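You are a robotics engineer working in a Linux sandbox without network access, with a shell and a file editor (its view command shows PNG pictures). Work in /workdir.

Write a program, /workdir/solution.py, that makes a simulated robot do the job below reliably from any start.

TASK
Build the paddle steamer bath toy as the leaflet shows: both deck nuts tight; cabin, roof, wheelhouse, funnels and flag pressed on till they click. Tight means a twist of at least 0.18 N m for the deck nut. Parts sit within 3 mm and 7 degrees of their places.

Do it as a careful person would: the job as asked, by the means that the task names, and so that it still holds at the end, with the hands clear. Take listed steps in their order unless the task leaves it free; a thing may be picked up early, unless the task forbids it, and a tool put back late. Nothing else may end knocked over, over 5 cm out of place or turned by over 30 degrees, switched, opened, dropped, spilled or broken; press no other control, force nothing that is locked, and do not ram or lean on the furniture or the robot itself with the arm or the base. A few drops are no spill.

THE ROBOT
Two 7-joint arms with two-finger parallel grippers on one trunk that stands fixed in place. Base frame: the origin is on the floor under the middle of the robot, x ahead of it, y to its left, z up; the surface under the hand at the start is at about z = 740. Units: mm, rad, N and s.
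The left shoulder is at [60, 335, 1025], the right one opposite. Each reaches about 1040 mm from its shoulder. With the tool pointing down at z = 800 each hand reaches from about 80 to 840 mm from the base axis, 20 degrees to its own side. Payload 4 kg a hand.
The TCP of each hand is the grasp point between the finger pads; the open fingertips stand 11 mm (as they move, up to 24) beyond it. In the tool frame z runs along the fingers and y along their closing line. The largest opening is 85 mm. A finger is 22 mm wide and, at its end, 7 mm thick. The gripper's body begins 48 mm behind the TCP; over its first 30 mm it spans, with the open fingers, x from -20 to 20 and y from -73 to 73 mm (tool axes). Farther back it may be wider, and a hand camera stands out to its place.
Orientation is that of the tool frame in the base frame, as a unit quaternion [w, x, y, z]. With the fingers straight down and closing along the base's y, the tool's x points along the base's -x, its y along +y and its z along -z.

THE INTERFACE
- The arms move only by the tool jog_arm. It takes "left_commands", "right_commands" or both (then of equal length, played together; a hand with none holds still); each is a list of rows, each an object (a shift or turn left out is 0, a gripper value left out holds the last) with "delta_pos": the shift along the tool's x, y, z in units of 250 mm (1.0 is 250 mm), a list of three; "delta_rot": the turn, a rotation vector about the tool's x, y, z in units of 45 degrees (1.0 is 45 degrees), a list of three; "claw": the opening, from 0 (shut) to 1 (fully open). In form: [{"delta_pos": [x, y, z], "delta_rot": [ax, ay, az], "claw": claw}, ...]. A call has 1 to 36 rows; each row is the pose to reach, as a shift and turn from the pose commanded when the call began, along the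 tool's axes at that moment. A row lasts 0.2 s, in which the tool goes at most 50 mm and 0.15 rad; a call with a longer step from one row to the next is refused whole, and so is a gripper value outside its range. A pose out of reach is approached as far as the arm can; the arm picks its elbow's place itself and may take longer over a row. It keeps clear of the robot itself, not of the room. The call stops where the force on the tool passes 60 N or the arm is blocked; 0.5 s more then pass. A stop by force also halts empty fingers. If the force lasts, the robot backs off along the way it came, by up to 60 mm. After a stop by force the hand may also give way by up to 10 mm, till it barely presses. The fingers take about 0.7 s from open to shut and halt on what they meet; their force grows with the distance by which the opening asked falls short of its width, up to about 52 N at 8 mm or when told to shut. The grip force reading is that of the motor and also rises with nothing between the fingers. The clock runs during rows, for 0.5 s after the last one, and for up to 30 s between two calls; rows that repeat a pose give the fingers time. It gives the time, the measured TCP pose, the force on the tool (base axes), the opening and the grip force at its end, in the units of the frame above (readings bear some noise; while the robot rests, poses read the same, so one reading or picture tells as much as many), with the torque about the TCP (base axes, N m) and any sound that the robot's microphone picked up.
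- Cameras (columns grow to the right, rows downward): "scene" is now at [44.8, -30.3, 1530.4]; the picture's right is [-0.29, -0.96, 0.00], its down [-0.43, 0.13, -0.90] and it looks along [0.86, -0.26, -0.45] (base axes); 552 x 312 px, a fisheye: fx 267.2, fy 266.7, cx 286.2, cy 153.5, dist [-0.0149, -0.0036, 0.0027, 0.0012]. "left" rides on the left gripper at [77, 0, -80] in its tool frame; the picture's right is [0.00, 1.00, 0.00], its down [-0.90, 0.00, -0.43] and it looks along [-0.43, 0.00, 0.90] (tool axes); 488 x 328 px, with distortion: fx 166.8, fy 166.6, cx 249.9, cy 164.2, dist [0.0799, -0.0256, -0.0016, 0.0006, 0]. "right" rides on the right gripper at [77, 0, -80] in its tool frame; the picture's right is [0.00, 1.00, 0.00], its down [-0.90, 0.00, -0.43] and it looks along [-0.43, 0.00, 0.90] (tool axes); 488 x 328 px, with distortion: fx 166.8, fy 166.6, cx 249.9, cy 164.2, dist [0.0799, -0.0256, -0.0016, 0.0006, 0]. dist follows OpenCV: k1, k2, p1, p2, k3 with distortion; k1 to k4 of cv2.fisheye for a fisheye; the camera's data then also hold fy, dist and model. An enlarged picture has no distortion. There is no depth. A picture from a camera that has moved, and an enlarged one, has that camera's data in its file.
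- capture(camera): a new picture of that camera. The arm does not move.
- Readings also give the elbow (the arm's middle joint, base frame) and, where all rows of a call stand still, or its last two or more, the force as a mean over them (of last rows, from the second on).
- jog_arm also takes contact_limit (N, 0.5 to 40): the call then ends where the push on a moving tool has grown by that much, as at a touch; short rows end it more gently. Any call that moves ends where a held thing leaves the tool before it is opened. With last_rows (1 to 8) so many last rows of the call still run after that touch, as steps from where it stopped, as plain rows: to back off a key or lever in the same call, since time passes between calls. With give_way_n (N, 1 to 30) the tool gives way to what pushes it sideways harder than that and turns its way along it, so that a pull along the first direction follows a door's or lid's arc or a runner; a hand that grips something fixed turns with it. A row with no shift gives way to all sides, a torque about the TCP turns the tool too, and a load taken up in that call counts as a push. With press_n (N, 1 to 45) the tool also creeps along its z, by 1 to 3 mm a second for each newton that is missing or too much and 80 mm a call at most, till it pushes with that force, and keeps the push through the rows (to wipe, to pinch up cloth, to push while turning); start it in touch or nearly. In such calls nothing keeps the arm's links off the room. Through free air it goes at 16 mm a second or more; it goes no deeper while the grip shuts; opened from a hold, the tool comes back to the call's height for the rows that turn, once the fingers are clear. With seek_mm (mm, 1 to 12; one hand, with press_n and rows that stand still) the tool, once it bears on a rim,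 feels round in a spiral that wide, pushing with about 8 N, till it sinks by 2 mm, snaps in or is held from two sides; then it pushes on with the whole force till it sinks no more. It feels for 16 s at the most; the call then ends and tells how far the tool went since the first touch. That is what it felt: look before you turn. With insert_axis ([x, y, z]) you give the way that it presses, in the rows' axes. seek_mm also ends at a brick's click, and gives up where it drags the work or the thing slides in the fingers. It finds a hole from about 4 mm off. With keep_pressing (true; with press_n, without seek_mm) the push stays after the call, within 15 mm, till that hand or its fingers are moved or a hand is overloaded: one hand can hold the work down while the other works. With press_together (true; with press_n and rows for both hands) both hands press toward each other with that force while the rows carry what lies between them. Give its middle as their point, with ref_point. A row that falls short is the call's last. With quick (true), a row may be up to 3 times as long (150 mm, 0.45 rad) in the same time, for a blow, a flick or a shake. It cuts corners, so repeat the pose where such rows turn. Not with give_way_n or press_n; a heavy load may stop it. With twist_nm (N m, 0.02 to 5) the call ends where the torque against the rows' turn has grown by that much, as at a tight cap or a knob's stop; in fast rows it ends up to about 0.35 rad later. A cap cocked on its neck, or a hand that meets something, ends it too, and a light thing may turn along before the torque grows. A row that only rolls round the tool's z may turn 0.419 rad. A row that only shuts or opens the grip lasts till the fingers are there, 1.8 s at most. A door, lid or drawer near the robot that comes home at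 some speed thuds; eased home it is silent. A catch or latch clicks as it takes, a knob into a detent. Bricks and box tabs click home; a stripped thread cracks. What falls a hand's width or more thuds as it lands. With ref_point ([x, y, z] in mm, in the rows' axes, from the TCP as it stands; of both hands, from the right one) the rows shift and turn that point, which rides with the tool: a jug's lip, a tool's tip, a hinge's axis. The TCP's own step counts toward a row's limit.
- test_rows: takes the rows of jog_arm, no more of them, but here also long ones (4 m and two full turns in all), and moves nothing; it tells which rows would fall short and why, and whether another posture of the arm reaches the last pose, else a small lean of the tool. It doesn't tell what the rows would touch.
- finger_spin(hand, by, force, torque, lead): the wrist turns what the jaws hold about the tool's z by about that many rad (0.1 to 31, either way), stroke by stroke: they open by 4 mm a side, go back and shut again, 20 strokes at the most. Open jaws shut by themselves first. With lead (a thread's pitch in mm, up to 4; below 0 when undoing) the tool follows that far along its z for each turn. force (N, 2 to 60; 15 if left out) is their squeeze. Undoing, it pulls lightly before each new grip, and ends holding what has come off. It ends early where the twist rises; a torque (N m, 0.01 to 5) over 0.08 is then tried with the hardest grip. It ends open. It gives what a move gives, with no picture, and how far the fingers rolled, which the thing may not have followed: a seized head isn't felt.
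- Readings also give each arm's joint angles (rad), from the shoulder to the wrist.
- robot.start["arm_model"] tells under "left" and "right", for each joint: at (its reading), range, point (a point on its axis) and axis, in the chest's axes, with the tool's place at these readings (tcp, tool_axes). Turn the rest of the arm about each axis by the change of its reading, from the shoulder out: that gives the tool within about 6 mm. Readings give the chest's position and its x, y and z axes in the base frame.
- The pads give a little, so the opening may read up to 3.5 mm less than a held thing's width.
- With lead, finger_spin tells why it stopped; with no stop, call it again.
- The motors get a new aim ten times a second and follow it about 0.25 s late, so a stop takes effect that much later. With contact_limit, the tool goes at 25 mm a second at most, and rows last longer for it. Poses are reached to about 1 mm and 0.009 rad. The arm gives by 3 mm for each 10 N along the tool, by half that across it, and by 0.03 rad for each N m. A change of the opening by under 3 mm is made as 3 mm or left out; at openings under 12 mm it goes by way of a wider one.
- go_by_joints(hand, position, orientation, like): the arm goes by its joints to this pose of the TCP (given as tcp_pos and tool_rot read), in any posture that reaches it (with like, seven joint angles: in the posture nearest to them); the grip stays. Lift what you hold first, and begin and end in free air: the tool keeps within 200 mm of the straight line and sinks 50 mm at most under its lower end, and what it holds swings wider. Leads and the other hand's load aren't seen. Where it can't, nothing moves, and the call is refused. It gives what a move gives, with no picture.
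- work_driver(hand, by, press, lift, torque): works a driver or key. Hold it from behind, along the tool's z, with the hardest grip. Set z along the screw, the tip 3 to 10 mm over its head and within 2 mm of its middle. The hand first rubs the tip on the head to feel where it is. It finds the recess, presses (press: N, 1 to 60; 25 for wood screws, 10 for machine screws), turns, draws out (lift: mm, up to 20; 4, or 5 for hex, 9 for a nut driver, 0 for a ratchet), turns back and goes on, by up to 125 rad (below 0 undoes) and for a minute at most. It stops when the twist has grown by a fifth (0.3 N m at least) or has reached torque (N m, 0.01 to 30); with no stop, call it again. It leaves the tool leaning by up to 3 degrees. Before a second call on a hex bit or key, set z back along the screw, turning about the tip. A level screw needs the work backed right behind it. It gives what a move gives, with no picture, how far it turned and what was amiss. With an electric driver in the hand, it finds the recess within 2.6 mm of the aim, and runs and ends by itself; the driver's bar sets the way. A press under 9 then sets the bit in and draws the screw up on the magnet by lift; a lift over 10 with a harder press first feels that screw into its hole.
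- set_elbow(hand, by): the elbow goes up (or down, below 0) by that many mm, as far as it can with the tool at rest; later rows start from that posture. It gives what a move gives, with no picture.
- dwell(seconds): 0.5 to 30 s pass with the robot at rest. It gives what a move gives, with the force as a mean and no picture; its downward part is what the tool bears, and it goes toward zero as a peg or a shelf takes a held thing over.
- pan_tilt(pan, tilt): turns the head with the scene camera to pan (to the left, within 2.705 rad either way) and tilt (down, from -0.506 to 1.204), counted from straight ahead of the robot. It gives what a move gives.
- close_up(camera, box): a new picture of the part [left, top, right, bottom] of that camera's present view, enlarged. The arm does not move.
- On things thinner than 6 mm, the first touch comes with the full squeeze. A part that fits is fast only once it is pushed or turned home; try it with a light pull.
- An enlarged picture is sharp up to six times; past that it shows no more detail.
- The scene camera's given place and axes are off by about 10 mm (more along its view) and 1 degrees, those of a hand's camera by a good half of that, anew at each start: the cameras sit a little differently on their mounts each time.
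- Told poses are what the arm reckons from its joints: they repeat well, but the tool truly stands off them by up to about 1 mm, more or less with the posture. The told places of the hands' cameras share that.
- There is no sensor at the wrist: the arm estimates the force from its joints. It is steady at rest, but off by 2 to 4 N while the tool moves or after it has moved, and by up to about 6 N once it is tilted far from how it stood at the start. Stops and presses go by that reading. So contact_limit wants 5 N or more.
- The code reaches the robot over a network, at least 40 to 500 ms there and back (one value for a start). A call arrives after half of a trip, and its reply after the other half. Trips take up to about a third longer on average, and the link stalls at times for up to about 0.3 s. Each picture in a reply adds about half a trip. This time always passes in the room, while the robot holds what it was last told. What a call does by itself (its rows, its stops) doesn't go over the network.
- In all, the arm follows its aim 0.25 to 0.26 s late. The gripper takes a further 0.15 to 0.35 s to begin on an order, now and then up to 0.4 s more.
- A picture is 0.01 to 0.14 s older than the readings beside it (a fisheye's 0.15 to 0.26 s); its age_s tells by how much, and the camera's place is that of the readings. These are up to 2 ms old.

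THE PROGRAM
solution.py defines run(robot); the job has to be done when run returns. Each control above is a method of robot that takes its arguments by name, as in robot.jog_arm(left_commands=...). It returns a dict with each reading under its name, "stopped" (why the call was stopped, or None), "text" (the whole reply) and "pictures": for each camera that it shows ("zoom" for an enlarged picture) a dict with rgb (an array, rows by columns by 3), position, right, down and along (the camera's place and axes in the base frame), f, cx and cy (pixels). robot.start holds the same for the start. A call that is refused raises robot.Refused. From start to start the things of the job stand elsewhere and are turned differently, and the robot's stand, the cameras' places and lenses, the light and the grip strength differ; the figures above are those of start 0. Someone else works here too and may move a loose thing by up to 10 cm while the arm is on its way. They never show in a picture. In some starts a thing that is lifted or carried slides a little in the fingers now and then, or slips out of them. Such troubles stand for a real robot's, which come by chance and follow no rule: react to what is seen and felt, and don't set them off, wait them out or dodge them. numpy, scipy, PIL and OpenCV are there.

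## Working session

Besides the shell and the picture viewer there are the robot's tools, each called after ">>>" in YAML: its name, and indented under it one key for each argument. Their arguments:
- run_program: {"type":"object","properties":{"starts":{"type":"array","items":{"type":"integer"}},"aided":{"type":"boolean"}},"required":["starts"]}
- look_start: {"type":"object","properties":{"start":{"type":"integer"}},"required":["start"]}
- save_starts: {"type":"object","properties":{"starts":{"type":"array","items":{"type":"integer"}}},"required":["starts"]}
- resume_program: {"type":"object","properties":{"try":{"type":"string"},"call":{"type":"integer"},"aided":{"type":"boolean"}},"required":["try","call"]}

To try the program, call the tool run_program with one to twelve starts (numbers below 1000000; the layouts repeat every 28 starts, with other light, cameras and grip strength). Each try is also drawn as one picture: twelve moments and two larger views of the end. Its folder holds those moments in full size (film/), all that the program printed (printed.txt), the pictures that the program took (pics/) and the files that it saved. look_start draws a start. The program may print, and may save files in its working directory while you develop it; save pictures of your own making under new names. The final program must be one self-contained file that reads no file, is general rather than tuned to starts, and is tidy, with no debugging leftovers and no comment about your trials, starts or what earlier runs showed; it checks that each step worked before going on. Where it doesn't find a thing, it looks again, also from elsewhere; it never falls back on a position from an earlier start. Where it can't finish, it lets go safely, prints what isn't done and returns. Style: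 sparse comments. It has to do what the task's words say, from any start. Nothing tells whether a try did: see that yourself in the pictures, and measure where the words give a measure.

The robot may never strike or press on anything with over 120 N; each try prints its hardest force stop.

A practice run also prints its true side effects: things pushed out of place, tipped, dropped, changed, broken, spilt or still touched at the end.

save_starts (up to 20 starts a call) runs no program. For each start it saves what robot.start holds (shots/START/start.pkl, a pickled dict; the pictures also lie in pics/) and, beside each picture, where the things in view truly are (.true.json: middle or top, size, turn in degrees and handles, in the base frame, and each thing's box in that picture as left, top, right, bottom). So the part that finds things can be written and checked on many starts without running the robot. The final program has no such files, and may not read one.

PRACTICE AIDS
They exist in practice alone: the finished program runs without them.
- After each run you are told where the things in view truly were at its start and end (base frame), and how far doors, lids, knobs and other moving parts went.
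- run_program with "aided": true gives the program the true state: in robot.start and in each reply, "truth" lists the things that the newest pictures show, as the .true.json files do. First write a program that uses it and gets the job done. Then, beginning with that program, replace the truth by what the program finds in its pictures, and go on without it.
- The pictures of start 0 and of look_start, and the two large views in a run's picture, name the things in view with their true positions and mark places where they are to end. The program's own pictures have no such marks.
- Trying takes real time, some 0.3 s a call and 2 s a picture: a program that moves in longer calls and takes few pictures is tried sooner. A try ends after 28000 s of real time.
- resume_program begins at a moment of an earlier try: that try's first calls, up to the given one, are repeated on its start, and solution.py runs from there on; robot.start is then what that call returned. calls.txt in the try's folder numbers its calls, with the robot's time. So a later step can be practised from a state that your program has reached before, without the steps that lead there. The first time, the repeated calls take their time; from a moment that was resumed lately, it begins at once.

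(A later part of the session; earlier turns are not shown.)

View /workdir/runs/044_start423/film.png

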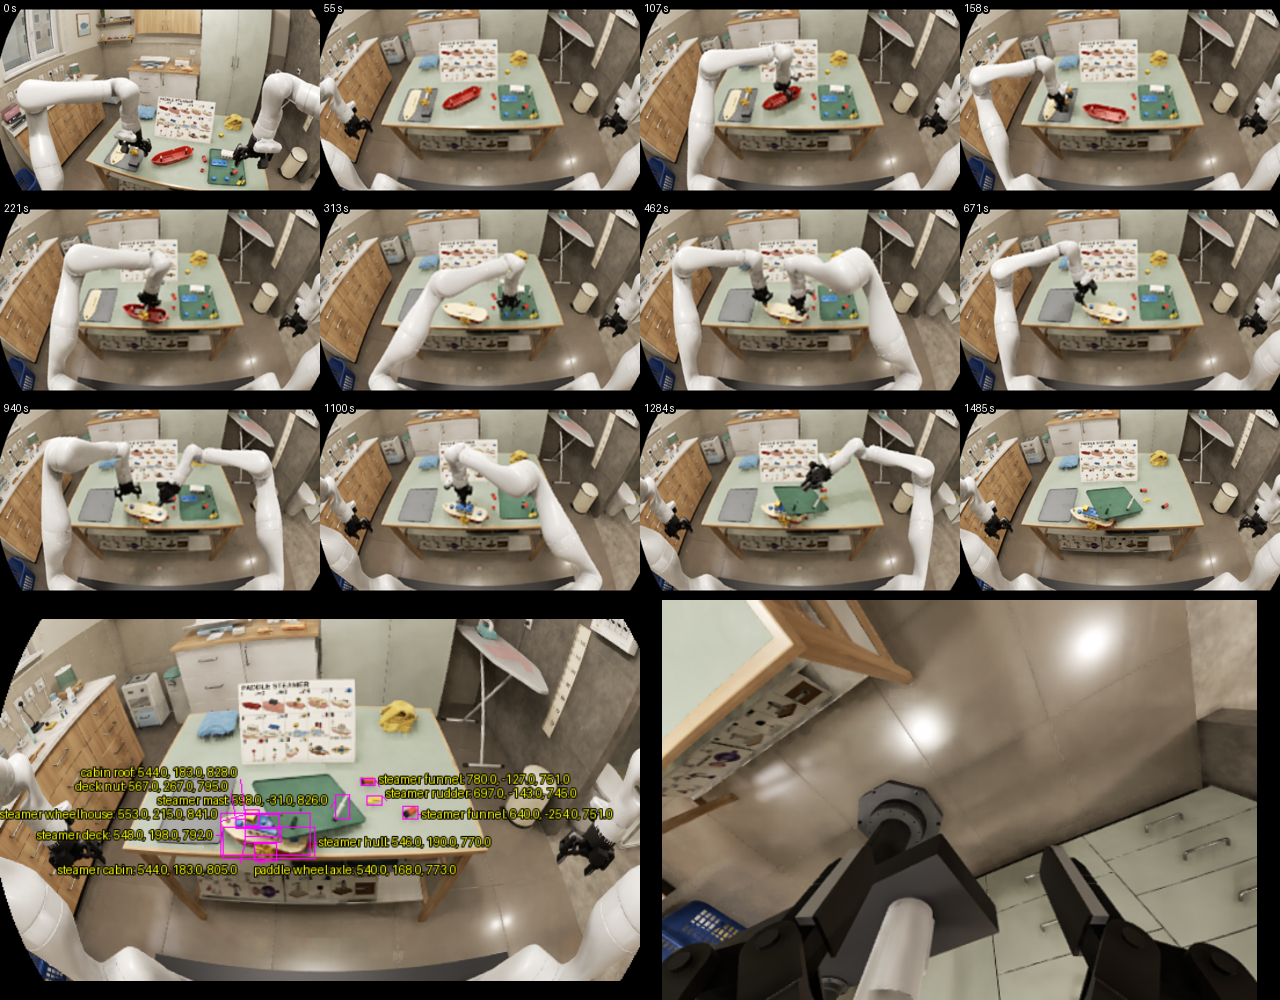

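```bash
cd /workdir && ls && wc -l src/*.py && cat src/e_plan.py
```

```text
an1.py
boatviews.pkl
build.py
cal1.pkl
cal1.py
cal2.py
cal3.pkl
cal3.py
cal4.py
chk.py
dr.py
ed.py
exp
final_040.py
head.txt
lg.sh
lib.py
mc_a.txt
mc_b.txt
mock.py
mos.py
o400.txt
o401.txt
o402.txt
o403.txt
o404.txt
o405.txt
o406.txt
o407.txt
o408.txt
o409.txt
o410.txt
o411.txt
o412.txt
o413.txt
o414.txt
o415.txt
o416.txt
o417.txt
o418.txt
o419.txt
o420.txt
o421.txt
o422.txt
o423.txt
o424.txt
o425.txt
o426.txt
o427.txt
one.sh
pf.py
pics
rect.py
rs.py
runs
s425.pkl
shape.json
shapes.py
sheet.py
shots
showlog.py
sm.sh
solution.py
src
src_025
src_029
src_030
src_037
src_039
src_040
src_043
src_044
st.py
start0
t1.py
t2.py
t3.py
t4.py
t5.py
t6.py
t7.py
t_424.py
t_424b.py
t_424c.py
t_425.py
t_425b.py
t_425c.py
t_427.py
t_area.py
t_cal.py
t_col.py
t_crop.py
t_d2.py
t_dbg.py
t_expo.py
t_fallen.py
t_fp.py
t_fp2.py
t_fp3.py
t_head.py
t_hold.py
t_map.py
t_map2.py
t_mc.py
t_mem.py
t_plan.py
t_ready.py
t_refit.py
t_shape.py
t_shape2.py
t_survey.py
t_z.py
tab.py
tp.sh
ts.sh
vf.py
zs.py
   226 src/a_geom.py
   237 src/b_parts.py
   351 src/c_vision.py
   239 src/d_robot.py
   222 src/e_plan.py
   463 src/f_work.py
   297 src/g_build.py
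    88 src/z_dev.py
  2123 total


# ---------------------------------------------------------------- what lies where, and how to move it

HOVER, BERTH_GAP = 50, 12
FOOTPRINT = Model([(None, p) for p in (np.vstack([level(PLAN, 0), level(PLAN, 60)]), box(1, 59, -69, 69, 0, 60),
                                       box(135, 180, -12, 12, 0, 60))], spacing=9)


class Part:
    def __init__(self, kind):
        self.kind, self.pose, self.score, self.lost_at, self.failed_grasps = kind, None, 0.0, None, []
        # Once the part is on the boat: where it belongs, whether it has clicked or is tight, and how often it was worked on.
        self.seat, self.fast, self.handlings = None, False, 0

    @property
    def centre(self):
        return apply(self.pose, self.kind.model.centre)

    @property
    def corners(self):
        return apply(self.pose, self.kind.model.corners)

    def lose(self):
        self.lost_at, self.pose, self.seat = self.centre, None, None


class Bench:
    def __init__(self):
        self.top, self.area = 740.0, np.array([480.0, 1000, -680, 680])
        self.leaflet, self.boat = Part(LEAFLET), Part(HULL)
        self.trays = [Part(GREEN_TRAY), Part(GREY_TRAY)]
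        # Bulky parts are sought first, since a slim one may seem to fit inside them.
        self.loose = [Part(step.kind) for step in sorted(STEPS, key=lambda step: -ConvexHull(step.kind.model.corners).volume)]
        self.built, self.berth, self.mast_lean = [(HULL, np.eye(4))], None, np.eye(4)

    def floor(self, point):
        inside = any(within(apply(inv(t.pose), point), (-143, 143, -118, 118)) for t in self.trays if t.pose is not None)
        return self.top + TRAY_FLOOR * inside

    def ground(self, model, pose):
        """The floor under a part, taken from the part itself where it rests on it."""
        floor, lowest = self.floor(apply(pose, model.centre)), apply(pose, model.corners)[:, 2].min()
        return lowest if lowest < floor + 2.5 else floor

    def things(self, *without):
        return [(p.kind.obstacle, p.pose) for p in [self.leaflet, self.boat, *self.trays, *self.loose]
                if p.pose is not None and p not in without]

    def cloud(self, *without):
        return np.vstack([apply(pose, model.cloud) for model, pose in self.things(*without)] + [np.zeros((1, 3))])

    def move_boat(self, pose):
        change, self.boat.pose = pose @ inv(self.boat.pose), pose
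        for part in self.loose:
            if part.seat is not None:
                part.pose, part.seat = change @ part.pose, change @ part.seat

    def attach(self, part, place):
        self.loose.remove(part)
        self.built.insert(0 if part.kind is DECK else len(self.built), (part.kind, place))
        # Parts with play say nothing about where the boat is.
        solids = [(None if kind in (AXLE, BALLAST) else colour, apply(at, p)) for kind, at in self.built for colour, p in kind.model.solids]
        marks = [(colour, apply(at, p)) for kind, at in self.built for colour, p in kind.model.marks]
        grasps = [g._replace(tool=at @ g.tool) for kind, at in self.built if kind in (BALLAST, DECK, CABIN) for g in kind.grasps]
        rounding = np.concatenate([kind.model.rounding for kind, _ in self.built])
        self.boat.kind = Kind("boat", Model(solids, marks, 3, rounding), grasps=grasps)

    def place_of(self, kind):
        return next(place for built, place in self.built if built is kind)

    def berths(self, left, right):
        """Places for the hull where each arm can work on its end, each with its cost."""
        scenery = KDTree(self.cloud(self.boat, *self.loose)[:, :2])
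        middle = self.area[2:].mean()
        berths = []
        for x, y, yaw in itertools.product(range(65, 190, 15), range(-130, 131, 10), range(-150, -74, 15)):
            pose = shift(self.area[0] + x, middle + y, self.boat.pose[2, 3]) @ rz(yaw)
            outline = apply(pose, FOOTPRINT.cloud)[:, :2]
            spots = apply(pose, [(x, 0, 0) for x in (MAST_X, *STUDS, 15)])
            far_left, far_right = (norm((spots - arm.shoulder)[:, :2], axis=1) for arm in (left, right))
            if outline[:, 0].min() < self.area[0] - 5 or max(*far_left[:2], far_right[2], min(far_left[3], far_right[3])) > 685:
                continue
            gap = scenery.query(outline, distance_upper_bound=30)[0].min()
            if gap > 10:
                gaps = np.array([*self.gaps(pose).values(), 60])
                berths.append((pose, ramp(far_right, 640, 780) @ [1, 1, 2, 2] + ramp(far_left[3], 640, 780) + ((yaw + 120) / 45) ** 2
                               + ramp(gap, 25, 10) + 3 * ramp(gaps.min(), 55, 10) + 3 * np.sum(gaps < BERTH_GAP)
                               + 1.5 * ramp(spots[:, 0].min() - self.area[0], 100, 40) + ramp(far_left[0], 650, 685)))
        if not berths:
            raise Setback("there is no room for the hull")
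        return sorted(berths, key=lambda berth: berth[1])[:60]

    def gaps(self, berth):
        return {p: FOOTPRINT.clearance(berth, apply(p.pose, p.kind.model.cloud[::5]), 60) for p in self.loose if p.pose is not None}

    def in_the_way(self, berth):
        return [part for part, gap in self.gaps(berth).items() if gap < BERTH_GAP]

    def free_spots(self, part, arms, berth):
        """A few roomy places off the berth to put a part down, each with its cost."""
        places = grid(np.arange(self.area[0] + 60, 760, 10), range(-450, 451, 10), [0])
        cloud = np.vstack([self.cloud(part), apply(berth, FOOTPRINT.cloud)])
        room = KDTree(cloud[:, :2]).query(places[:, :2])[0] - part.kind.model.radius
        elbow_room = KDTree(cloud[cloud[:, 2] > self.top + 25, :2]).query(places[:, :2])[0]
        cost = np.where(room > 5, 2 * ramp(room, 30, 5) + 1.5 * ramp(elbow_room, 130, 30) + ramp(places[:, 0] - self.area[0], 120, 60), np.inf)
        far = [norm((places - arm.shoulder)[:, :2], axis=1) for arm in arms]
        spots = []
        for reach in (np.maximum(*far), far[1], far[1], far[0]):
            best = np.argmin(cost + 3 * ramp(reach, 600, 850))
            if np.isfinite(cost[best]):
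                spots.append((shift(*places[best, :2], self.floor(places[best])), cost[best]))
                cost[norm(places - places[best], axis=1) < 70] = np.inf
        return spots


Move = collections.namedtuple("Move", "cost arm grasp target opening release final")


class Planner:
    """Chooses the arm, the grasp and the target for moving one part. may_brush: the fingertips may touch what lies against it."""

    def __init__(self, bench, arms, part, most_slant=93, keep_off=(), more_grasps=(), may_brush=False):
        self.bench, self.arms, self.part, self.kind, self.most_slant = bench, arms, part, part.kind, most_slant
        self.cloud = np.vstack([bench.cloud(part), *keep_off])
        if may_brush:
            self.cloud = self.cloud[norm(self.cloud - part.centre, axis=1) > 40]
        self.grasps = [*self.kind.grasps, *more_grasps]
        self.tools, self.widths, self.costs, self.finals = map(np.array, zip(*self.grasps))
        self.rooms, self.encloses = {}, functools.cache(self._encloses)

    def effort(self, arm, tools, widths, floor):
        """Cost of tool poses as far as the arm and the surface go."""
        cost = np.full(len(tools), np.inf)
        fine = np.zeros(len(tools), bool)
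        for width in set(widths):
            corners = gripper(width + 6).corners
            heights = tools[widths == width, 2, :3] @ corners.T - np.where(corners[:, 2] < -30, 6, 0.1)
            fine[widths == width] = heights.min(1) + (tools[:, 2, 3] - floor)[widths == width] > 0
        fine &= (tools[:, 2, 2] < -np.cos(np.radians(self.most_slant))) & (np.abs(tools[:, 2, 1]) < 0.5)
        if fine.any():
            tools, again = np.unique(tools[fine].round(4) + 0.0, axis=0, return_inverse=True)
            strain = np.maximum(arm.postures(tools)[0], arm.postures(shift(z=HOVER) @ tools)[0])
            slant = 1.2 * np.arccos(-tools[:, 2, 2]) + 1.5 * np.maximum(-tools[:, 2, 0], 0) + 4 * np.abs(tools[:, 2, 1])
            cost[fine] = (strain + slant)[again.ravel()]
        return cost

    def room(self, tool, width):
        """Cost of having things close by the fingers, and the opening that suits."""
        key = (width, *tool.round(3).ravel())
        if key not in self.rooms:
            shut = gripper(width + 1).clearance(tool, self.cloud, 5)
            free, opening = 0, width
            for gap in (7, 4.5, 2.5, 1.5):
                if shut > 0.5 and free < min(gap, 4):
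                    wider = min(width + 2 * gap, WIDE_OPEN)
                    free, opening = max((free, opening), (gripper(wider).clearance(tool, self.cloud, min(gap, 5)), wider))
            self.rooms[key] = (4 * ramp(free, 5, 0.5) ** 2 if free > 0.5 else np.inf), opening
        return self.rooms[key]

    def _encloses(self, index):
        return gripper(self.widths[index] + 4).clearance(self.tools[index], self.kind.model.cloud, 1) > 0.6

    def options(self, source, targets, final):
        """Rows of (least cost, arm, grasp, target, turn), cheapest first."""
        poses, extras = map(np.array, zip(*targets))
        floors = np.array([self.bench.ground(self.kind.model, pose) for pose in [*poses, source]])
        rows = [np.zeros((0, 5))]
        for a, arm in enumerate(self.arms):
            picks = source @ self.tools
            cost = self.effort(arm, picks, self.widths, floors[-1]) + np.where(self.finals | (not final), self.costs, np.inf)
            for known, extra in [(arm.tool, -0.4)] + [(tool, 3) for tool in self.part.failed_grasps]:
                cost += extra * ((np.sum(picks[:, :3, :3] * known[:3, :3], (1, 2)) > 2.97) & (norm((picks - known)[:, :2, 3], axis=1) < 15))
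            usable = (g for g in np.argsort(cost)
                      if np.isfinite(cost[g]) and self.encloses(g) and np.isfinite(self.room(picks[g], self.widths[g])[0]))
            usable = np.fromiter(itertools.islice(usable, 100), int)
            g, t, k = (i.ravel() for i in np.meshgrid(usable, range(len(poses)), range(len(self.kind.turns))))
            total = cost[g] + extras[t] + self.effort(arm, poses[t] @ self.kind.turns[k] @ self.tools[g], self.widths[g], floors[t])
            rows.append(np.c_[total, np.full(len(g), a), g, t, k][np.isfinite(total)])
        rows = np.vstack(rows)
        return rows[np.argsort(rows[:, 0])]

    def best(self, source, targets, final=True, onward=lambda index: 0, limit=np.inf):
        move = None
        for least, *indices in self.options(source, targets, final) if targets else ():
            if least >= limit:
                break
            a, g, t, k = map(int, indices)
            grasp, target = self.grasps[g], targets[t][0] @ self.kind.turns[k]
            tight, opening = self.room(source @ grasp.tool, grasp.width)
            if least + tight < limit and least + tight + onward(t) < limit:
                cramped, release = self.room(target @ grasp.tool, grasp.width)
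                if least + tight + cramped + onward(t) < limit:
                    limit = least + tight + cramped + onward(t)
                    move = Move(limit, self.arms[a], grasp, target, opening, release, final)
        return move

    def straight_to(self, target):
        return self.best(self.part.pose, [(target, 0)])

    def off(self, berth, onward=lambda pose: 0, limit=np.inf):
        """The best move to a free spot off the berth, if any. onward: the cost of going on from a pose."""
        bench, part = self.bench, self.part
        as_it_lies = shift(*-part.centre[:2], -part.corners[:, 2].min()) @ part.pose
        rests = [(rest, 3) for rest in self.kind.resting_poses(45, self.kind.rests) if self.kind.steady(rest)]
        rests += [(shift(z=2) @ turn @ as_it_lies, 6) for turn in ROUND[::3]]
        stages = [(spot @ rest, cost + extra) for spot, cost in bench.free_spots(part, self.arms, berth) for rest, extra in rests]
        floor = max(bench.floor(part.centre), part.corners[:, 2].min())
        planner = Planner(bench, self.arms, part, more_grasps=improvised_grasps(self.kind.model, part.pose, floor))
        return planner.best(part.pose, stages, False, functools.cache(lambda index: onward(stages[index][0])), limit)

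    def towards(self, targets):
        """The move to one of the targets, or to a stop on the way that allows a better grasp."""
        direct = self.best(self.part.pose, targets)
        if direct and direct.cost < 8 or self.kind is HULL:
            return direct

        def onward(pose):
            move = self.best(pose, targets)
            return move.cost if move else 20 + lean(pose @ inv(targets[0][0])) / 10

        return self.off(self.bench.boat.pose, onward, direct.cost if direct else np.inf) or direct
```

```bash
cd /workdir && cat src/f_work.py
```

```text
# ---------------------------------------------------------------- looking and carrying

FAINT_FIT, FAIR_FIT, GOOD_FIT, CLEAR_FIT = 0.2, 0.4, 0.55, 0.6
TABLE_TINT = (0.995, 1.045, 0.96)
TRIES = 8


def fit_held(kind, pose, view, origin):
    """Fits a part in the fingers. It may have slid the way gravity pulls now, or pulled at the lift."""
    def attempt(axes, slide, slack):
        # A round socket may have rolled between the pads.
        roll = 8 * np.abs(pose[:3, 2] @ axes[:3, :3]) * (kind in (FLAG, RUDDER))
        fit = Fit(kind.model, shift(*-slide * axes[:3, 2]) @ pose, [view], slack + np.r_[0, 0, 0, roll], 3,
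                  pivot=np.c_[axes[:, :3], view.tool @ [0, 0, 15, 1]])
        drift = apply(fit.pose - pose, kind.model.centre) @ axes[:3, :3]
        return fit.score - 0.1 * (1 + norm(drift[:2]) if slide else norm(drift)), fit

    attempts = [attempt(view.tool, 0, (1, 1, 0.5, 0.3, 0.5, 0.3) if origin.grasp.final else (2, 2, 2, 4, 2, 4))]
    attempts += [attempt(axes, slide, (0.3, 0.3, 4, 0.3, 0.3, 0.3)) for axes in (np.eye(4), pose @ inv(origin.target)) for slide in (-3, 4, 8)]
    return max(attempts, key=lambda pair: pair[0])[1]


def fit_fallen(bench, part, views, region, floors):
    """The best fit to several views for a part at any of these heights, lying flat or leaning, or None."""
    kind, others = part.kind, bench.things(part)
    pieces = bench.things(part, bench.boat) + [(built.model, bench.boat.pose @ place) for built, place in bench.built]
    fits = []
    for view, floor in itertools.product(views, floors):
        lookalikes = [(model, pose) for model, pose in pieces
                      if model.solids[0][0] == kind.paint and apply(pose, model.corners)[:, 2].max() > floor + 3]
        found = search(view, kind, region, lambda _: floor, lookalikes)
        if found:
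            fits.append(Fit(kind.model, found.pose, views, (10, 10, 10, 15, 15, 15), 8, others))
    nudges = [turn(degrees) for turn in (rx, ry, rz) for degrees in (15, -15)]
    fits = [fit.improved(nudges) for fit in sorted(fits, key=lambda fit: fit.merit)[-5:]]
    fits = [fit for fit in fits if all(model.clearance(pose, apply(fit.pose, kind.model.cloud), 0) > -9 for model, pose in others)]
    return max(fits, key=lambda fit: fit.merit, default=None)


class Worker:
    def __init__(self, robot):
        self.link = Link(robot)
        self.arms = left, right = Arm(self.link, "left"), Arm(self.link, "right")
        left.other, right.other = right, left
        self.head = Camera(self.link, "scene")
        self.glances = itertools.cycle([(0.0, 0.83), (0.1, 0.8), (-0.1, 0.86)])
        self.sides = itertools.cycle([0, 50, -50])
        self.bench = Bench()

    def get_ready(self):
        """Calibrates the three cameras on the hull and finds everything on the table."""
        bench = self.bench = Bench()
        pan, tilt = next(self.glances)
        self.link("pan_tilt", pan=pan, tilt=tilt)
        for arm in self.arms:
            arm.swing_to(arm.parking)
        picture = self.panorama()
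        self.head.balance(self.head.view(picture), grid(range(540, 860, 10), range(-560, 561, 10), [bench.top]), TABLE_TINT)
        if not self.spot(self.head.view(picture), bench.leaflet, FAINT_FIT):
            raise Setback("the leaflet is not in sight")
        if not self.spot(self.head.view(picture), bench.boat, FAINT_FIT):
            raise Setback("the hull is not in sight")
        seen = bench.boat.pose
        for arm in self.arms[::-1]:
            self.calibrate(arm)
        picture = self.panorama()
        self.calibrate_head(self.head.view(picture), seen)
        self.find_table(self.head.view(picture))
        self.take_stock(self.head.view(picture))

    def panorama(self):
        for arm in self.arms:
            self.park(arm)
        lens = self.head.lens
        return stitch([self.head.picture(np.array([lens["cx"] + aside, lens["cy"]]), np.array([60, 60])) for aside in (0, -108, 108)], 1150)

    @staticmethod
    def vantage(arm, point, spin=0):
        facing = shift(*point) @ rz(heading(point - arm.shoulder))
        return arm.within_reach(facing @ shift(-95 + abs(spin) / 2, 0, 130) @ ry(-18) @ rz(spin * arm.side) @ rx(180))

    def calibrate(self, arm):
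        """Finds how the hand's camera sits on its mount by viewing the hull from three sides."""
        bench, boat = self.bench, self.bench.boat
        sights = []
        for spin in (80, 0, -80):
            self.travel(arm, self.vantage(arm, boat.centre, spin))
            if not sights:
                table = grid(boat.centre[0] + np.arange(-150, 150, 8), boat.centre[1] + np.arange(-150, 150, 8), [bench.top])
                arm.camera.balance(arm.look(table), table[HULL.model.distance(apply(inv(boat.pose), table)) > 50], TABLE_TINT)
            view = arm.look(boat.corners, 20 if sights else 45)
            if not self.spot(view, boat, FAINT_FIT, boat.centre, 150):
                raise Setback("the hull is not where it was")
            ray = unit(boat.centre - view.pose[:3, 3])
            fit = max((Fit(HULL.model, shift(*depth * ray) @ pose, [view], (10, 10, 25, 2, 2, 2), reach, pivot=view.pose)
                       for pose in (boat.pose, HULL.settled(boat.pose, bench.top))
                       for depth, reach in ((0, 3), (0, 14), (-14, 14), (14, 14))), key=lambda f: f.score)
            sights.append((view, inv(view.pose) @ fit.pose))
        arm.measure_bracket([view for view, _ in sights])
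        corners = box(-140, 140, -45, 45, 0, 60)

        def misfit(v):
            hull = apply(shift(*v[6:9]) @ rz(v[9]), corners)
            errors = [apply(view.told @ twist(v) @ seen, corners) - hull for view, seen in sights]
            return np.r_[np.ravel(errors) / 2, v[:6] / [8, 8, 15, 0.02, 0.02, 0.02], v[8] - bench.top]

        v = least_squares(misfit, np.r_[np.zeros(6), boat.pose[:3, 3], heading(boat.pose[:3, 0])], x_scale="jac").x
        note("mount", arm.name, arm.bracket[:3, 3], twist(v), shift(*v[6:9]) @ rz(v[9]), "rms", 2 * np.std(misfit(v)[:-7]), arm.camera.gains)  # DEV
        if np.std(misfit(v)[:-7]) > 0.6:
            raise Setback("the views of the hull don't agree")
        arm.camera.mount, boat.pose = twist(v), shift(*v[6:9]) @ rz(v[9])

    def calibrate_head(self, view, seen):
        """Corrects the head's camera so that it sees the hull where the hands do."""
        bench, boat = self.bench, self.bench.boat
        fit = search(view, HULL, bench.area, lambda _: bench.top, bench.things(boat), [seen])
        if not fit or not alike(fit.pose, seen, 6, 2):
            raise Setback("the hull has moved")
        turn = np.cross(*unit(view.local(np.array([boat.centre, apply(seen, HULL.model.centre)]))))
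        guess = view.pose @ twist(np.r_[0, 0, 0, turn]) @ inv(view.pose) @ boat.pose
        fit = Fit(HULL.model, guess, [view], (10, 10, 25, 1, 1, 1.5), 10, pivot=view.pose)
        self.head.mount = inv(view.told) @ boat.pose @ inv(fit.pose) @ view.pose
        note("head", self.head.mount, self.head.gains, fit.score)  # DEV

    def find_table(self, view):
        """Finds the wooden edging at the front and the sides."""
        bench = self.bench
        for side, across, along in ((0, range(620, 420, -2), range(-400, 401, 40)),
                                    (2, range(-400, -780, -2), range(540, 1200, 20)), (3, range(400, 780, 2), range(540, 1200, 20))):
            strip = grid(across, along, [bench.top])[:, [1, 0, 2] if side else [0, 1, 2]]
            colours = sample(view.rgb, view.project(strip).reshape(len(across), -1, 2))
            wood = np.median(colours @ [1, -1, 0] / (colours.max(2) + 20), 1) > 0.06
            if wood.any():
                bench.area[side] = across[np.argmax(wood)]

    def take_stock(self, view):
        bench = self.bench
        for part in [bench.leaflet, *bench.trays]:
            self.spot(view, part, FAINT_FIT)
        for part in bench.loose:
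            if part.kind is MAST and bench.trays[0].pose is not None:
                part.pose = bench.trays[0].pose @ shift(*MAST_HOLDER, TRAY_FLOOR)
            if not self.spot(view, part, FAIR_FIT):
                part.pose = None
        for part in bench.loose:
            if part.score < GOOD_FIT:
                part.pose = None
        self.find([*bench.trays, *bench.loose])

    def best_fit(self, view, part, region):
        bench = self.bench
        others = bench.things(part)
        if part in bench.loose and part.kind.paint == LEAFLET.paint:
            others.append((LEAFLET.obstacle, bench.leaflet.pose @ shift(-20)))
        task = view, part.kind, region, bench.floor if part in bench.loose else lambda _: bench.top, others
        fit = search(*task, [] if part.pose is None else [part.pose])
        # Glare and shade can take a pale paint out of its range.
        if part.kind.paint in ("white", "cream", "grey") and not (fit and fit.score > GOOD_FIT):
            return search(*task, [fit.pose] if fit else [], anywhere=True)
        return fit

    def spot(self, view, part, least, place=None, radius=None):
        """Looks for a part in a view, all over the table or within radius of a place."""
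        bench = self.bench
        fit = self.best_fit(view, part, square(place, radius) if radius else bench.area)
        note("spot", part.kind.name, *([fit.score, fit.share, fit.pose] if fit else []))  # DEV
        if not fit or fit.score * ramp(fit.share, 0, 0.5) < least:
            return False
        if part is bench.boat and part.pose is not None:
            bench.move_boat(fit.pose)
        part.pose, part.score = fit.pose if part.pose is None else part.kind.nearest(fit.pose, part.pose), fit.score
        return True

    def refit_others(self, view, part):
        bench = self.bench
        for other in [*bench.trays, *bench.loose]:
            if other is not part and other.pose is not None and view.shows(apply(other.pose, other.kind.model.points)).mean() > 0.08:
                fit = Fit(other.kind.model, other.pose, [view], (3, 3, 0.3, 0.1, 0.1, 2), 5, bench.things(other))
                if fit.score > 0.5 and (fit.share > 0.4 or other in bench.trays):
                    other.pose = fit.pose

    def search_around(self, arm, part, place, radius):
        """An enlarged view of the part if it lies within radius of the place. Otherwise it counts as lost."""
        view = arm.look(place[None], radius + part.kind.model.radius)
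        self.refit_others(view, part)
        if self.spot(view, part, FAIR_FIT, place, radius):
            view = arm.look(part.corners, 30)
            if self.spot(view, part, FAIR_FIT, part.centre, 30):
                return view
        part.pose = None
        return None

    def search_on_top(self, part, place, radius):
        """Looks from two sides for a part that may have fallen onto something, at about the height of the place."""
        views = [self.come_to_see(place, spin).look(place[None], radius + part.kind.model.radius) for spin in (50, -50)]
        fit = fit_fallen(self.bench, part, views, square(place, radius), place[2] + np.arange(-43, 55, 11))
        _fallen(self.bench, part, views, square(place, radius), fit)  # DEV
        if fit and fit.merit > FAIR_FIT:
            part.pose = fit.pose

    def come_to_see(self, place, spin=0):
        arm = min(self.arms, key=lambda arm: norm(place - arm.shoulder))
        self.travel(arm, self.clear_above(arm, self.vantage(arm, place, spin)))
        return arm

    def find(self, parts):
        """Looks for those of the parts that are lost: where they fell, where the head's camera suggests, and all over the table."""
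        bench = self.bench
        for part in (part for part in parts if part.lost_at is not None):
            stations = [(np.r_[part.lost_at[:2], bench.top + 45], 70), (apply(bench.boat.pose, [8, 0, 45]), 150)]
            if bench.boat.corners[:, 2].max() > bench.top + 100:
                stations.insert(1, (apply(bench.boat.pose, [-35, 0, 125]), 95))
            for place, radius in stations:
                if part.pose is None:
                    self.search_on_top(part, place, radius)
        parts = [part for part in parts if part.pose is None]
        if not parts:
            return
        view = self.head.view(self.panorama())
        fits = [(part, self.best_fit(view, part, bench.area)) for part in parts]
        stations = [([part], apply(fit.pose, part.kind.model.centre), 50) for part, fit in fits if fit]
        stations += [(parts, np.array([bench.area[0] + x, bench.area[2:].mean() + y, bench.top + 20]), 150)
                     for y in (-440, -220, 0, 220, 440) for x in (110, 340)]
        doubtful = []
        for wanted, place, radius in stations:
            for part in wanted:
                if part.pose is None and self.search_around(self.come_to_see(place), part, place, radius) and part.score < CLEAR_FIT:
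                    doubtful.append((part.score, part, part.pose))
                    part.pose = None
        for _, part, pose in sorted(doubtful, key=lambda sighting: -sighting[0]):
            if part.pose is None:
                part.pose = pose

    def inspect(self, arm, part):
        """Measures a part and what lies around it from close by."""
        view, place = arm.look(part.corners, 45), part.centre
        self.refit_others(view, part)
        if not self.spot(view, part, FAIR_FIT, place, 40):
            view = self.search_around(arm, part, place, 130)
            if not view:
                self.search_on_top(part, np.r_[place[:2], self.bench.top + 45], 70)
                raise Setback(f"the {part.kind.name} is not where it was")
        self.refine(part, [view])
        return view

    def refine(self, part, views):
        """Fits a part both as lying flat and as leaning on something, and keeps what fits clearly better."""
        model, others = part.kind.model, self.bench.things(part)
        flat = Fit(model, part.kind.settled(part.pose, self.bench.floor(part.centre)), views, (4, 4, 0.8, 0.2, 0.2, 5), 3, others)
        leaning = Fit(model, part.pose, views, (4, 4, 2, 8, 8, 5), 3, others)
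        part.pose = (leaning if leaning.merit > flat.merit + 0.1 else flat).pose
        note("refine", part.kind.name, flat.score, flat.pose, leaning.score, leaning.pose)  # DEV

    def sight_boat(self, arm):
        bench, boat = self.bench, self.bench.boat
        if arm.part:
            arm.part.pose = arm.tool @ arm.hold
        for least in (GOOD_FIT, 0.33):
            view = arm.look(boat.corners)
            fit = Fit(boat.kind.model, boat.kind.settled(boat.pose, bench.top), [view], (4, 4, 0.5, 0.2, 0.2, 2), 5, bench.things(boat))
            fit = fit.improved([shift(*offset) for offset in ring(7, 0, sides=6)] + [rz(4), rz(-4)], 0.6)
            note("sight", fit.score, fit.share, fit.change, fit.pose)  # DEV
            if fit.score > least:
                bench.move_boat(fit.pose)
                return view
            self.spot(arm.look(boat.corners, 110), boat, FAINT_FIT, boat.centre, 140)
        raise Setback("the boat is not where it was")

    def in_the_clear(self, arm, tools):
        cloud = self.bench.cloud(arm.part)
        cloud = cloud[cloud[:, 2] > self.bench.top + 28]
        if arm.part:
            bodies = [(arm.shape, np.eye(4)), (arm.part.kind.model, arm.hold)]
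        else:
            bodies = [(gripper(opening), np.eye(4)) for opening in (WIDE_OPEN, 40, 10)]
        return all(apply(tool @ at, model.corners)[:, 2].min() > self.bench.top + 45 and model.clearance(tool @ at, cloud, 15) >= 15
                   for tool in tools for model, at in bodies)

    def clear_above(self, arm, tool):
        tools = (arm.within_reach(shift(z=z) @ tool) for z in range(0, 200, 20))
        return next((tool for tool in tools if self.in_the_clear(arm, [tool])), arm.drawn_back(tool))

    def route(self, arm, goal):
        """Stops that lead over everything on the table."""
        for height in min(arm.tool[2, 3], goal[2, 3]) + np.arange(0, 260, 20):
            stops = [arm.within_reach(shift(z=max(0, height - end[2, 3])) @ end) for end in (arm.tool, goal)]
            if self.in_the_clear(arm, arm.path(*stops, pace=25)):
                break
        return [*stops, goal]

    def widest(self, tool, opening):
        """How far the fingers are free to open there, from that opening on."""
        cloud = self.bench.cloud()
        for wider in range(10, WIDE_OPEN + 1, 15):
            if wider > opening and gripper(wider).clearance(tool, cloud, 10) < 10:
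                break
            opening = max(opening, wider)
        return opening

    def travel(self, arm, goal, least_opening=0):
        if goal is not arm.parking and not arm.other.steadying:
            self.park(arm.other)
        opening = arm.opening if arm.part else self.widest(goal, least_opening)
        if alike(goal, arm.tool, 15, 12) and opening > arm.opening - 3:
            return arm.glide(goal)
        stops = self.route(arm, goal)
        if not arm.can_follow(arm.path(arm.tool, *stops)):
            arm.glide(*self.route(arm, arm.drawn_back(arm.tool)))
            arm.swing_to(arm.drawn_back(goal))
            stops = self.route(arm, goal)
        if abs(opening - arm.opening) > 3 and not arm.part:
            arm.glide(*stops[:-1])
            arm.grip(opening)
            stops = [goal]
        arm.glide(*stops, pace=22 if arm.part else 45)
        if not alike(goal, arm.tool, 8, 4):
            arm.glide(goal)
        if not alike(goal, arm.tool, 8, 4):
            raise Setback(f"the {arm.name} arm fell short")

    def park(self, arm):
        if not alike(arm.tool, arm.parking, 30, 30):
            self.travel(arm, arm.parking)

    def close_in(self, part, plan, measure):
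        """Brings the fingers to a part, measuring and planning afresh until the plan holds."""
        view = goal = move = planned_for = None
        for looks in range(8):
            last = move
            if looks < 2 or not alike(part.pose, planned_for, 1.5, 4):
                move, planned_for = plan(), part.pose
            if not move:
                if not any(arm.steadying for arm in self.arms):
                    measure(self.come_to_see(part.centre, next(self.sides)))
                raise Setback(f"there is no clear way to the {part.kind.name}")
            if view and (move.cost > last.cost + 1 or not alike(part.pose @ move.grasp.tool, goal, np.inf, 30)):
                part.failed_grasps.append(goal)
            arm, goal = move.arm, part.pose @ move.grasp.tool
            note("plan", part.kind.name, arm.name, move.final, move.cost, move.grasp.width, move.opening, move.release, arm._chart(goal), arm._chart(move.target @ move.grasp.tool))  # DEV
            if view and alike(shift(z=HOVER) @ goal, arm.tool, 15, 12):
                break
            part.failed_grasps.append(goal)
            self.travel(arm, shift(z=HOVER) @ goal, move.opening)
            part.failed_grasps.pop()
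            view = measure(arm)
        else:
            raise Setback(f"no plan for the {part.kind.name} holds")
        arm.grip(move.opening if move.grasp.width else 0)
        arm.glide(arm.tool @ inv(view.tool) @ shift(z=35) @ goal)
        on_floor = apply(goal, gripper(move.grasp.width).corners)[:, 2].min() < self.bench.floor(part.centre) + 2.8
        gone = arm.feel([0, 0, -35 - 5 * on_floor], 7)
        # Setting off can upset the force reading enough to pass for a touch.
        if gone < 2:
            gone += arm.feel([0, 0, gone - 35 - 5 * on_floor], 10)
        if gone < 31.5:
            part.failed_grasps.append(goal)
            raise Setback(f"the fingers met something above the {part.kind.name}")
        return move, view

    def take(self, part, move, tool):
        arm = move.arm
        arm.grip(0)
        note("off", inv(tool) @ part.pose @ move.grasp.tool)  # DEV
        if abs(arm.opening - move.grasp.width) > 4 or arm.opening < 2:
            part.failed_grasps.append(tool)
            if arm.opening < 2 and part.score < CLEAR_FIT and part.seat is None and part in self.bench.loose:
                part.pose = None
            raise Setback(f"the fingers missed the {part.kind.name}")
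        slip = untwist(inv(tool) @ part.pose @ move.grasp.tool)
        arm.part, arm.hold = part, twist(slip * [1, 0, 1, 0, 1, 0]) @ inv(move.grasp.tool)
        arm.way_back = move._replace(target=part.pose, release=move.opening)

    def pick(self, part, choose):
        """Lifts a part off the table with the move that choose gets from a planner."""
        self.find([part])
        if part.pose is None:
            raise Setback(f"the {part.kind.name} is nowhere to be seen")
        planner = functools.partial(Planner, self.bench, self.arms, part)
        measure = self.sight_boat if part is self.bench.boat else lambda arm: self.inspect(arm, part)
        move, view = self.close_in(part, lambda: choose(planner()) or choose(planner(may_brush=True)), measure)
        close = move.arm.look(part.corners)
        self.refine(part, [view, close])
        self.take(part, move, close.tool)
        move.arm.rise(HOVER)
        return move

    def weigh_up(self, arm, below=0):
        """Measures how the part sits in the fingers. The view also shows that many mm below it."""
        part = arm.part
        if arm.opening < 2:
            raise Setback(f"the {part.kind.name} has slipped out")
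        part.pose = arm.tool @ arm.hold
        view = arm.look(np.vstack([part.corners, part.corners - [0, 0, below]]))
        fit = fit_held(part.kind, view.tool @ arm.hold, view, arm.way_back)
        _keep(fit)  # DEV
        note("hold", fit.score, fit.share, inv(view.tool @ shift(z=15)) @ fit.pose @ inv(arm.hold) @ shift(z=15))  # DEV
        arm.hold, part.pose = inv(view.tool) @ fit.pose, fit.pose
        return view

    def let_go(self, arm, opening):
        arm.ease_off()
        if arm.part:
            arm.part.pose = arm.tool @ arm.hold
        arm.grip(opening)
        arm.part, arm.hold, arm.steadying = None, None, False
        arm.rise(HOVER)
        arm.grip(self.widest(arm.tool, opening))

    def put_down(self, move):
        arm = move.arm
        self.travel(arm, shift(z=HOVER) @ move.target @ move.grasp.tool)
        self.weigh_up(arm)
        goal = move.target @ inv(arm.hold)
        arm.glide(shift(z=38) @ goal, pace=20)
        for force in (6, 10):
            height = (arm.tool - goal)[2, 3]
            if height < 7 or arm.feel([0, 0, -height - 3], force) > height - 7:
                return self.let_go(arm, move.release)
        if move is not arm.way_back:
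            self.put_back(arm)
            self.take_stock(self.head.view(self.panorama()))
            raise Setback("something lies in the way")
        arm.press(10, seek_mm=3)
        return self.let_go(arm, move.release)

    def put_back(self, arm):
        """Returns the held part to where it was taken, feeling its way down from high above."""
        move = arm.way_back
        over = shift(z=HOVER) @ move.target @ move.grasp.tool
        arm.part.failed_grasps.append(over)
        arm.rise(HOVER)
        self.travel(arm, arm.within_reach(shift(z=90) @ over))
        for force in (8, 12):
            arm.feel((over - arm.tool)[:3, 3], force)
            if alike(arm.tool, over, 10, 5):
                return self.put_down(move)
        return self.let_go(arm, move.release)

    def recover(self):
        """Frees both hands."""
        for arm in sorted(self.arms, key=lambda a: a.steadying):
            part = arm.part
            if part and part.seat is None and arm.grip(0) > 2:
                self.put_back(arm)
            elif part is self.bench.boat:
                arm.part, part.pose = None, HULL.settled(arm.tool @ arm.hold, self.bench.top)
            elif part and part.seat is None:
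                arm.part, part.pose = None, arm.tool @ arm.hold
                part.lose()
            if arm.opening < WIDE_OPEN - 3 or arm.read("wrist_force")[2] > 7:
                self.let_go(arm, min(arm.opening + 6, WIDE_OPEN))

    def persist(self, action):
        for tries_left in range(TRIES)[::-1]:
            try:
                self.recover()
                return action()
            except Setback as setback:
                if not tries_left:
                    raise
                print(f"Trying again: {setback}")
```

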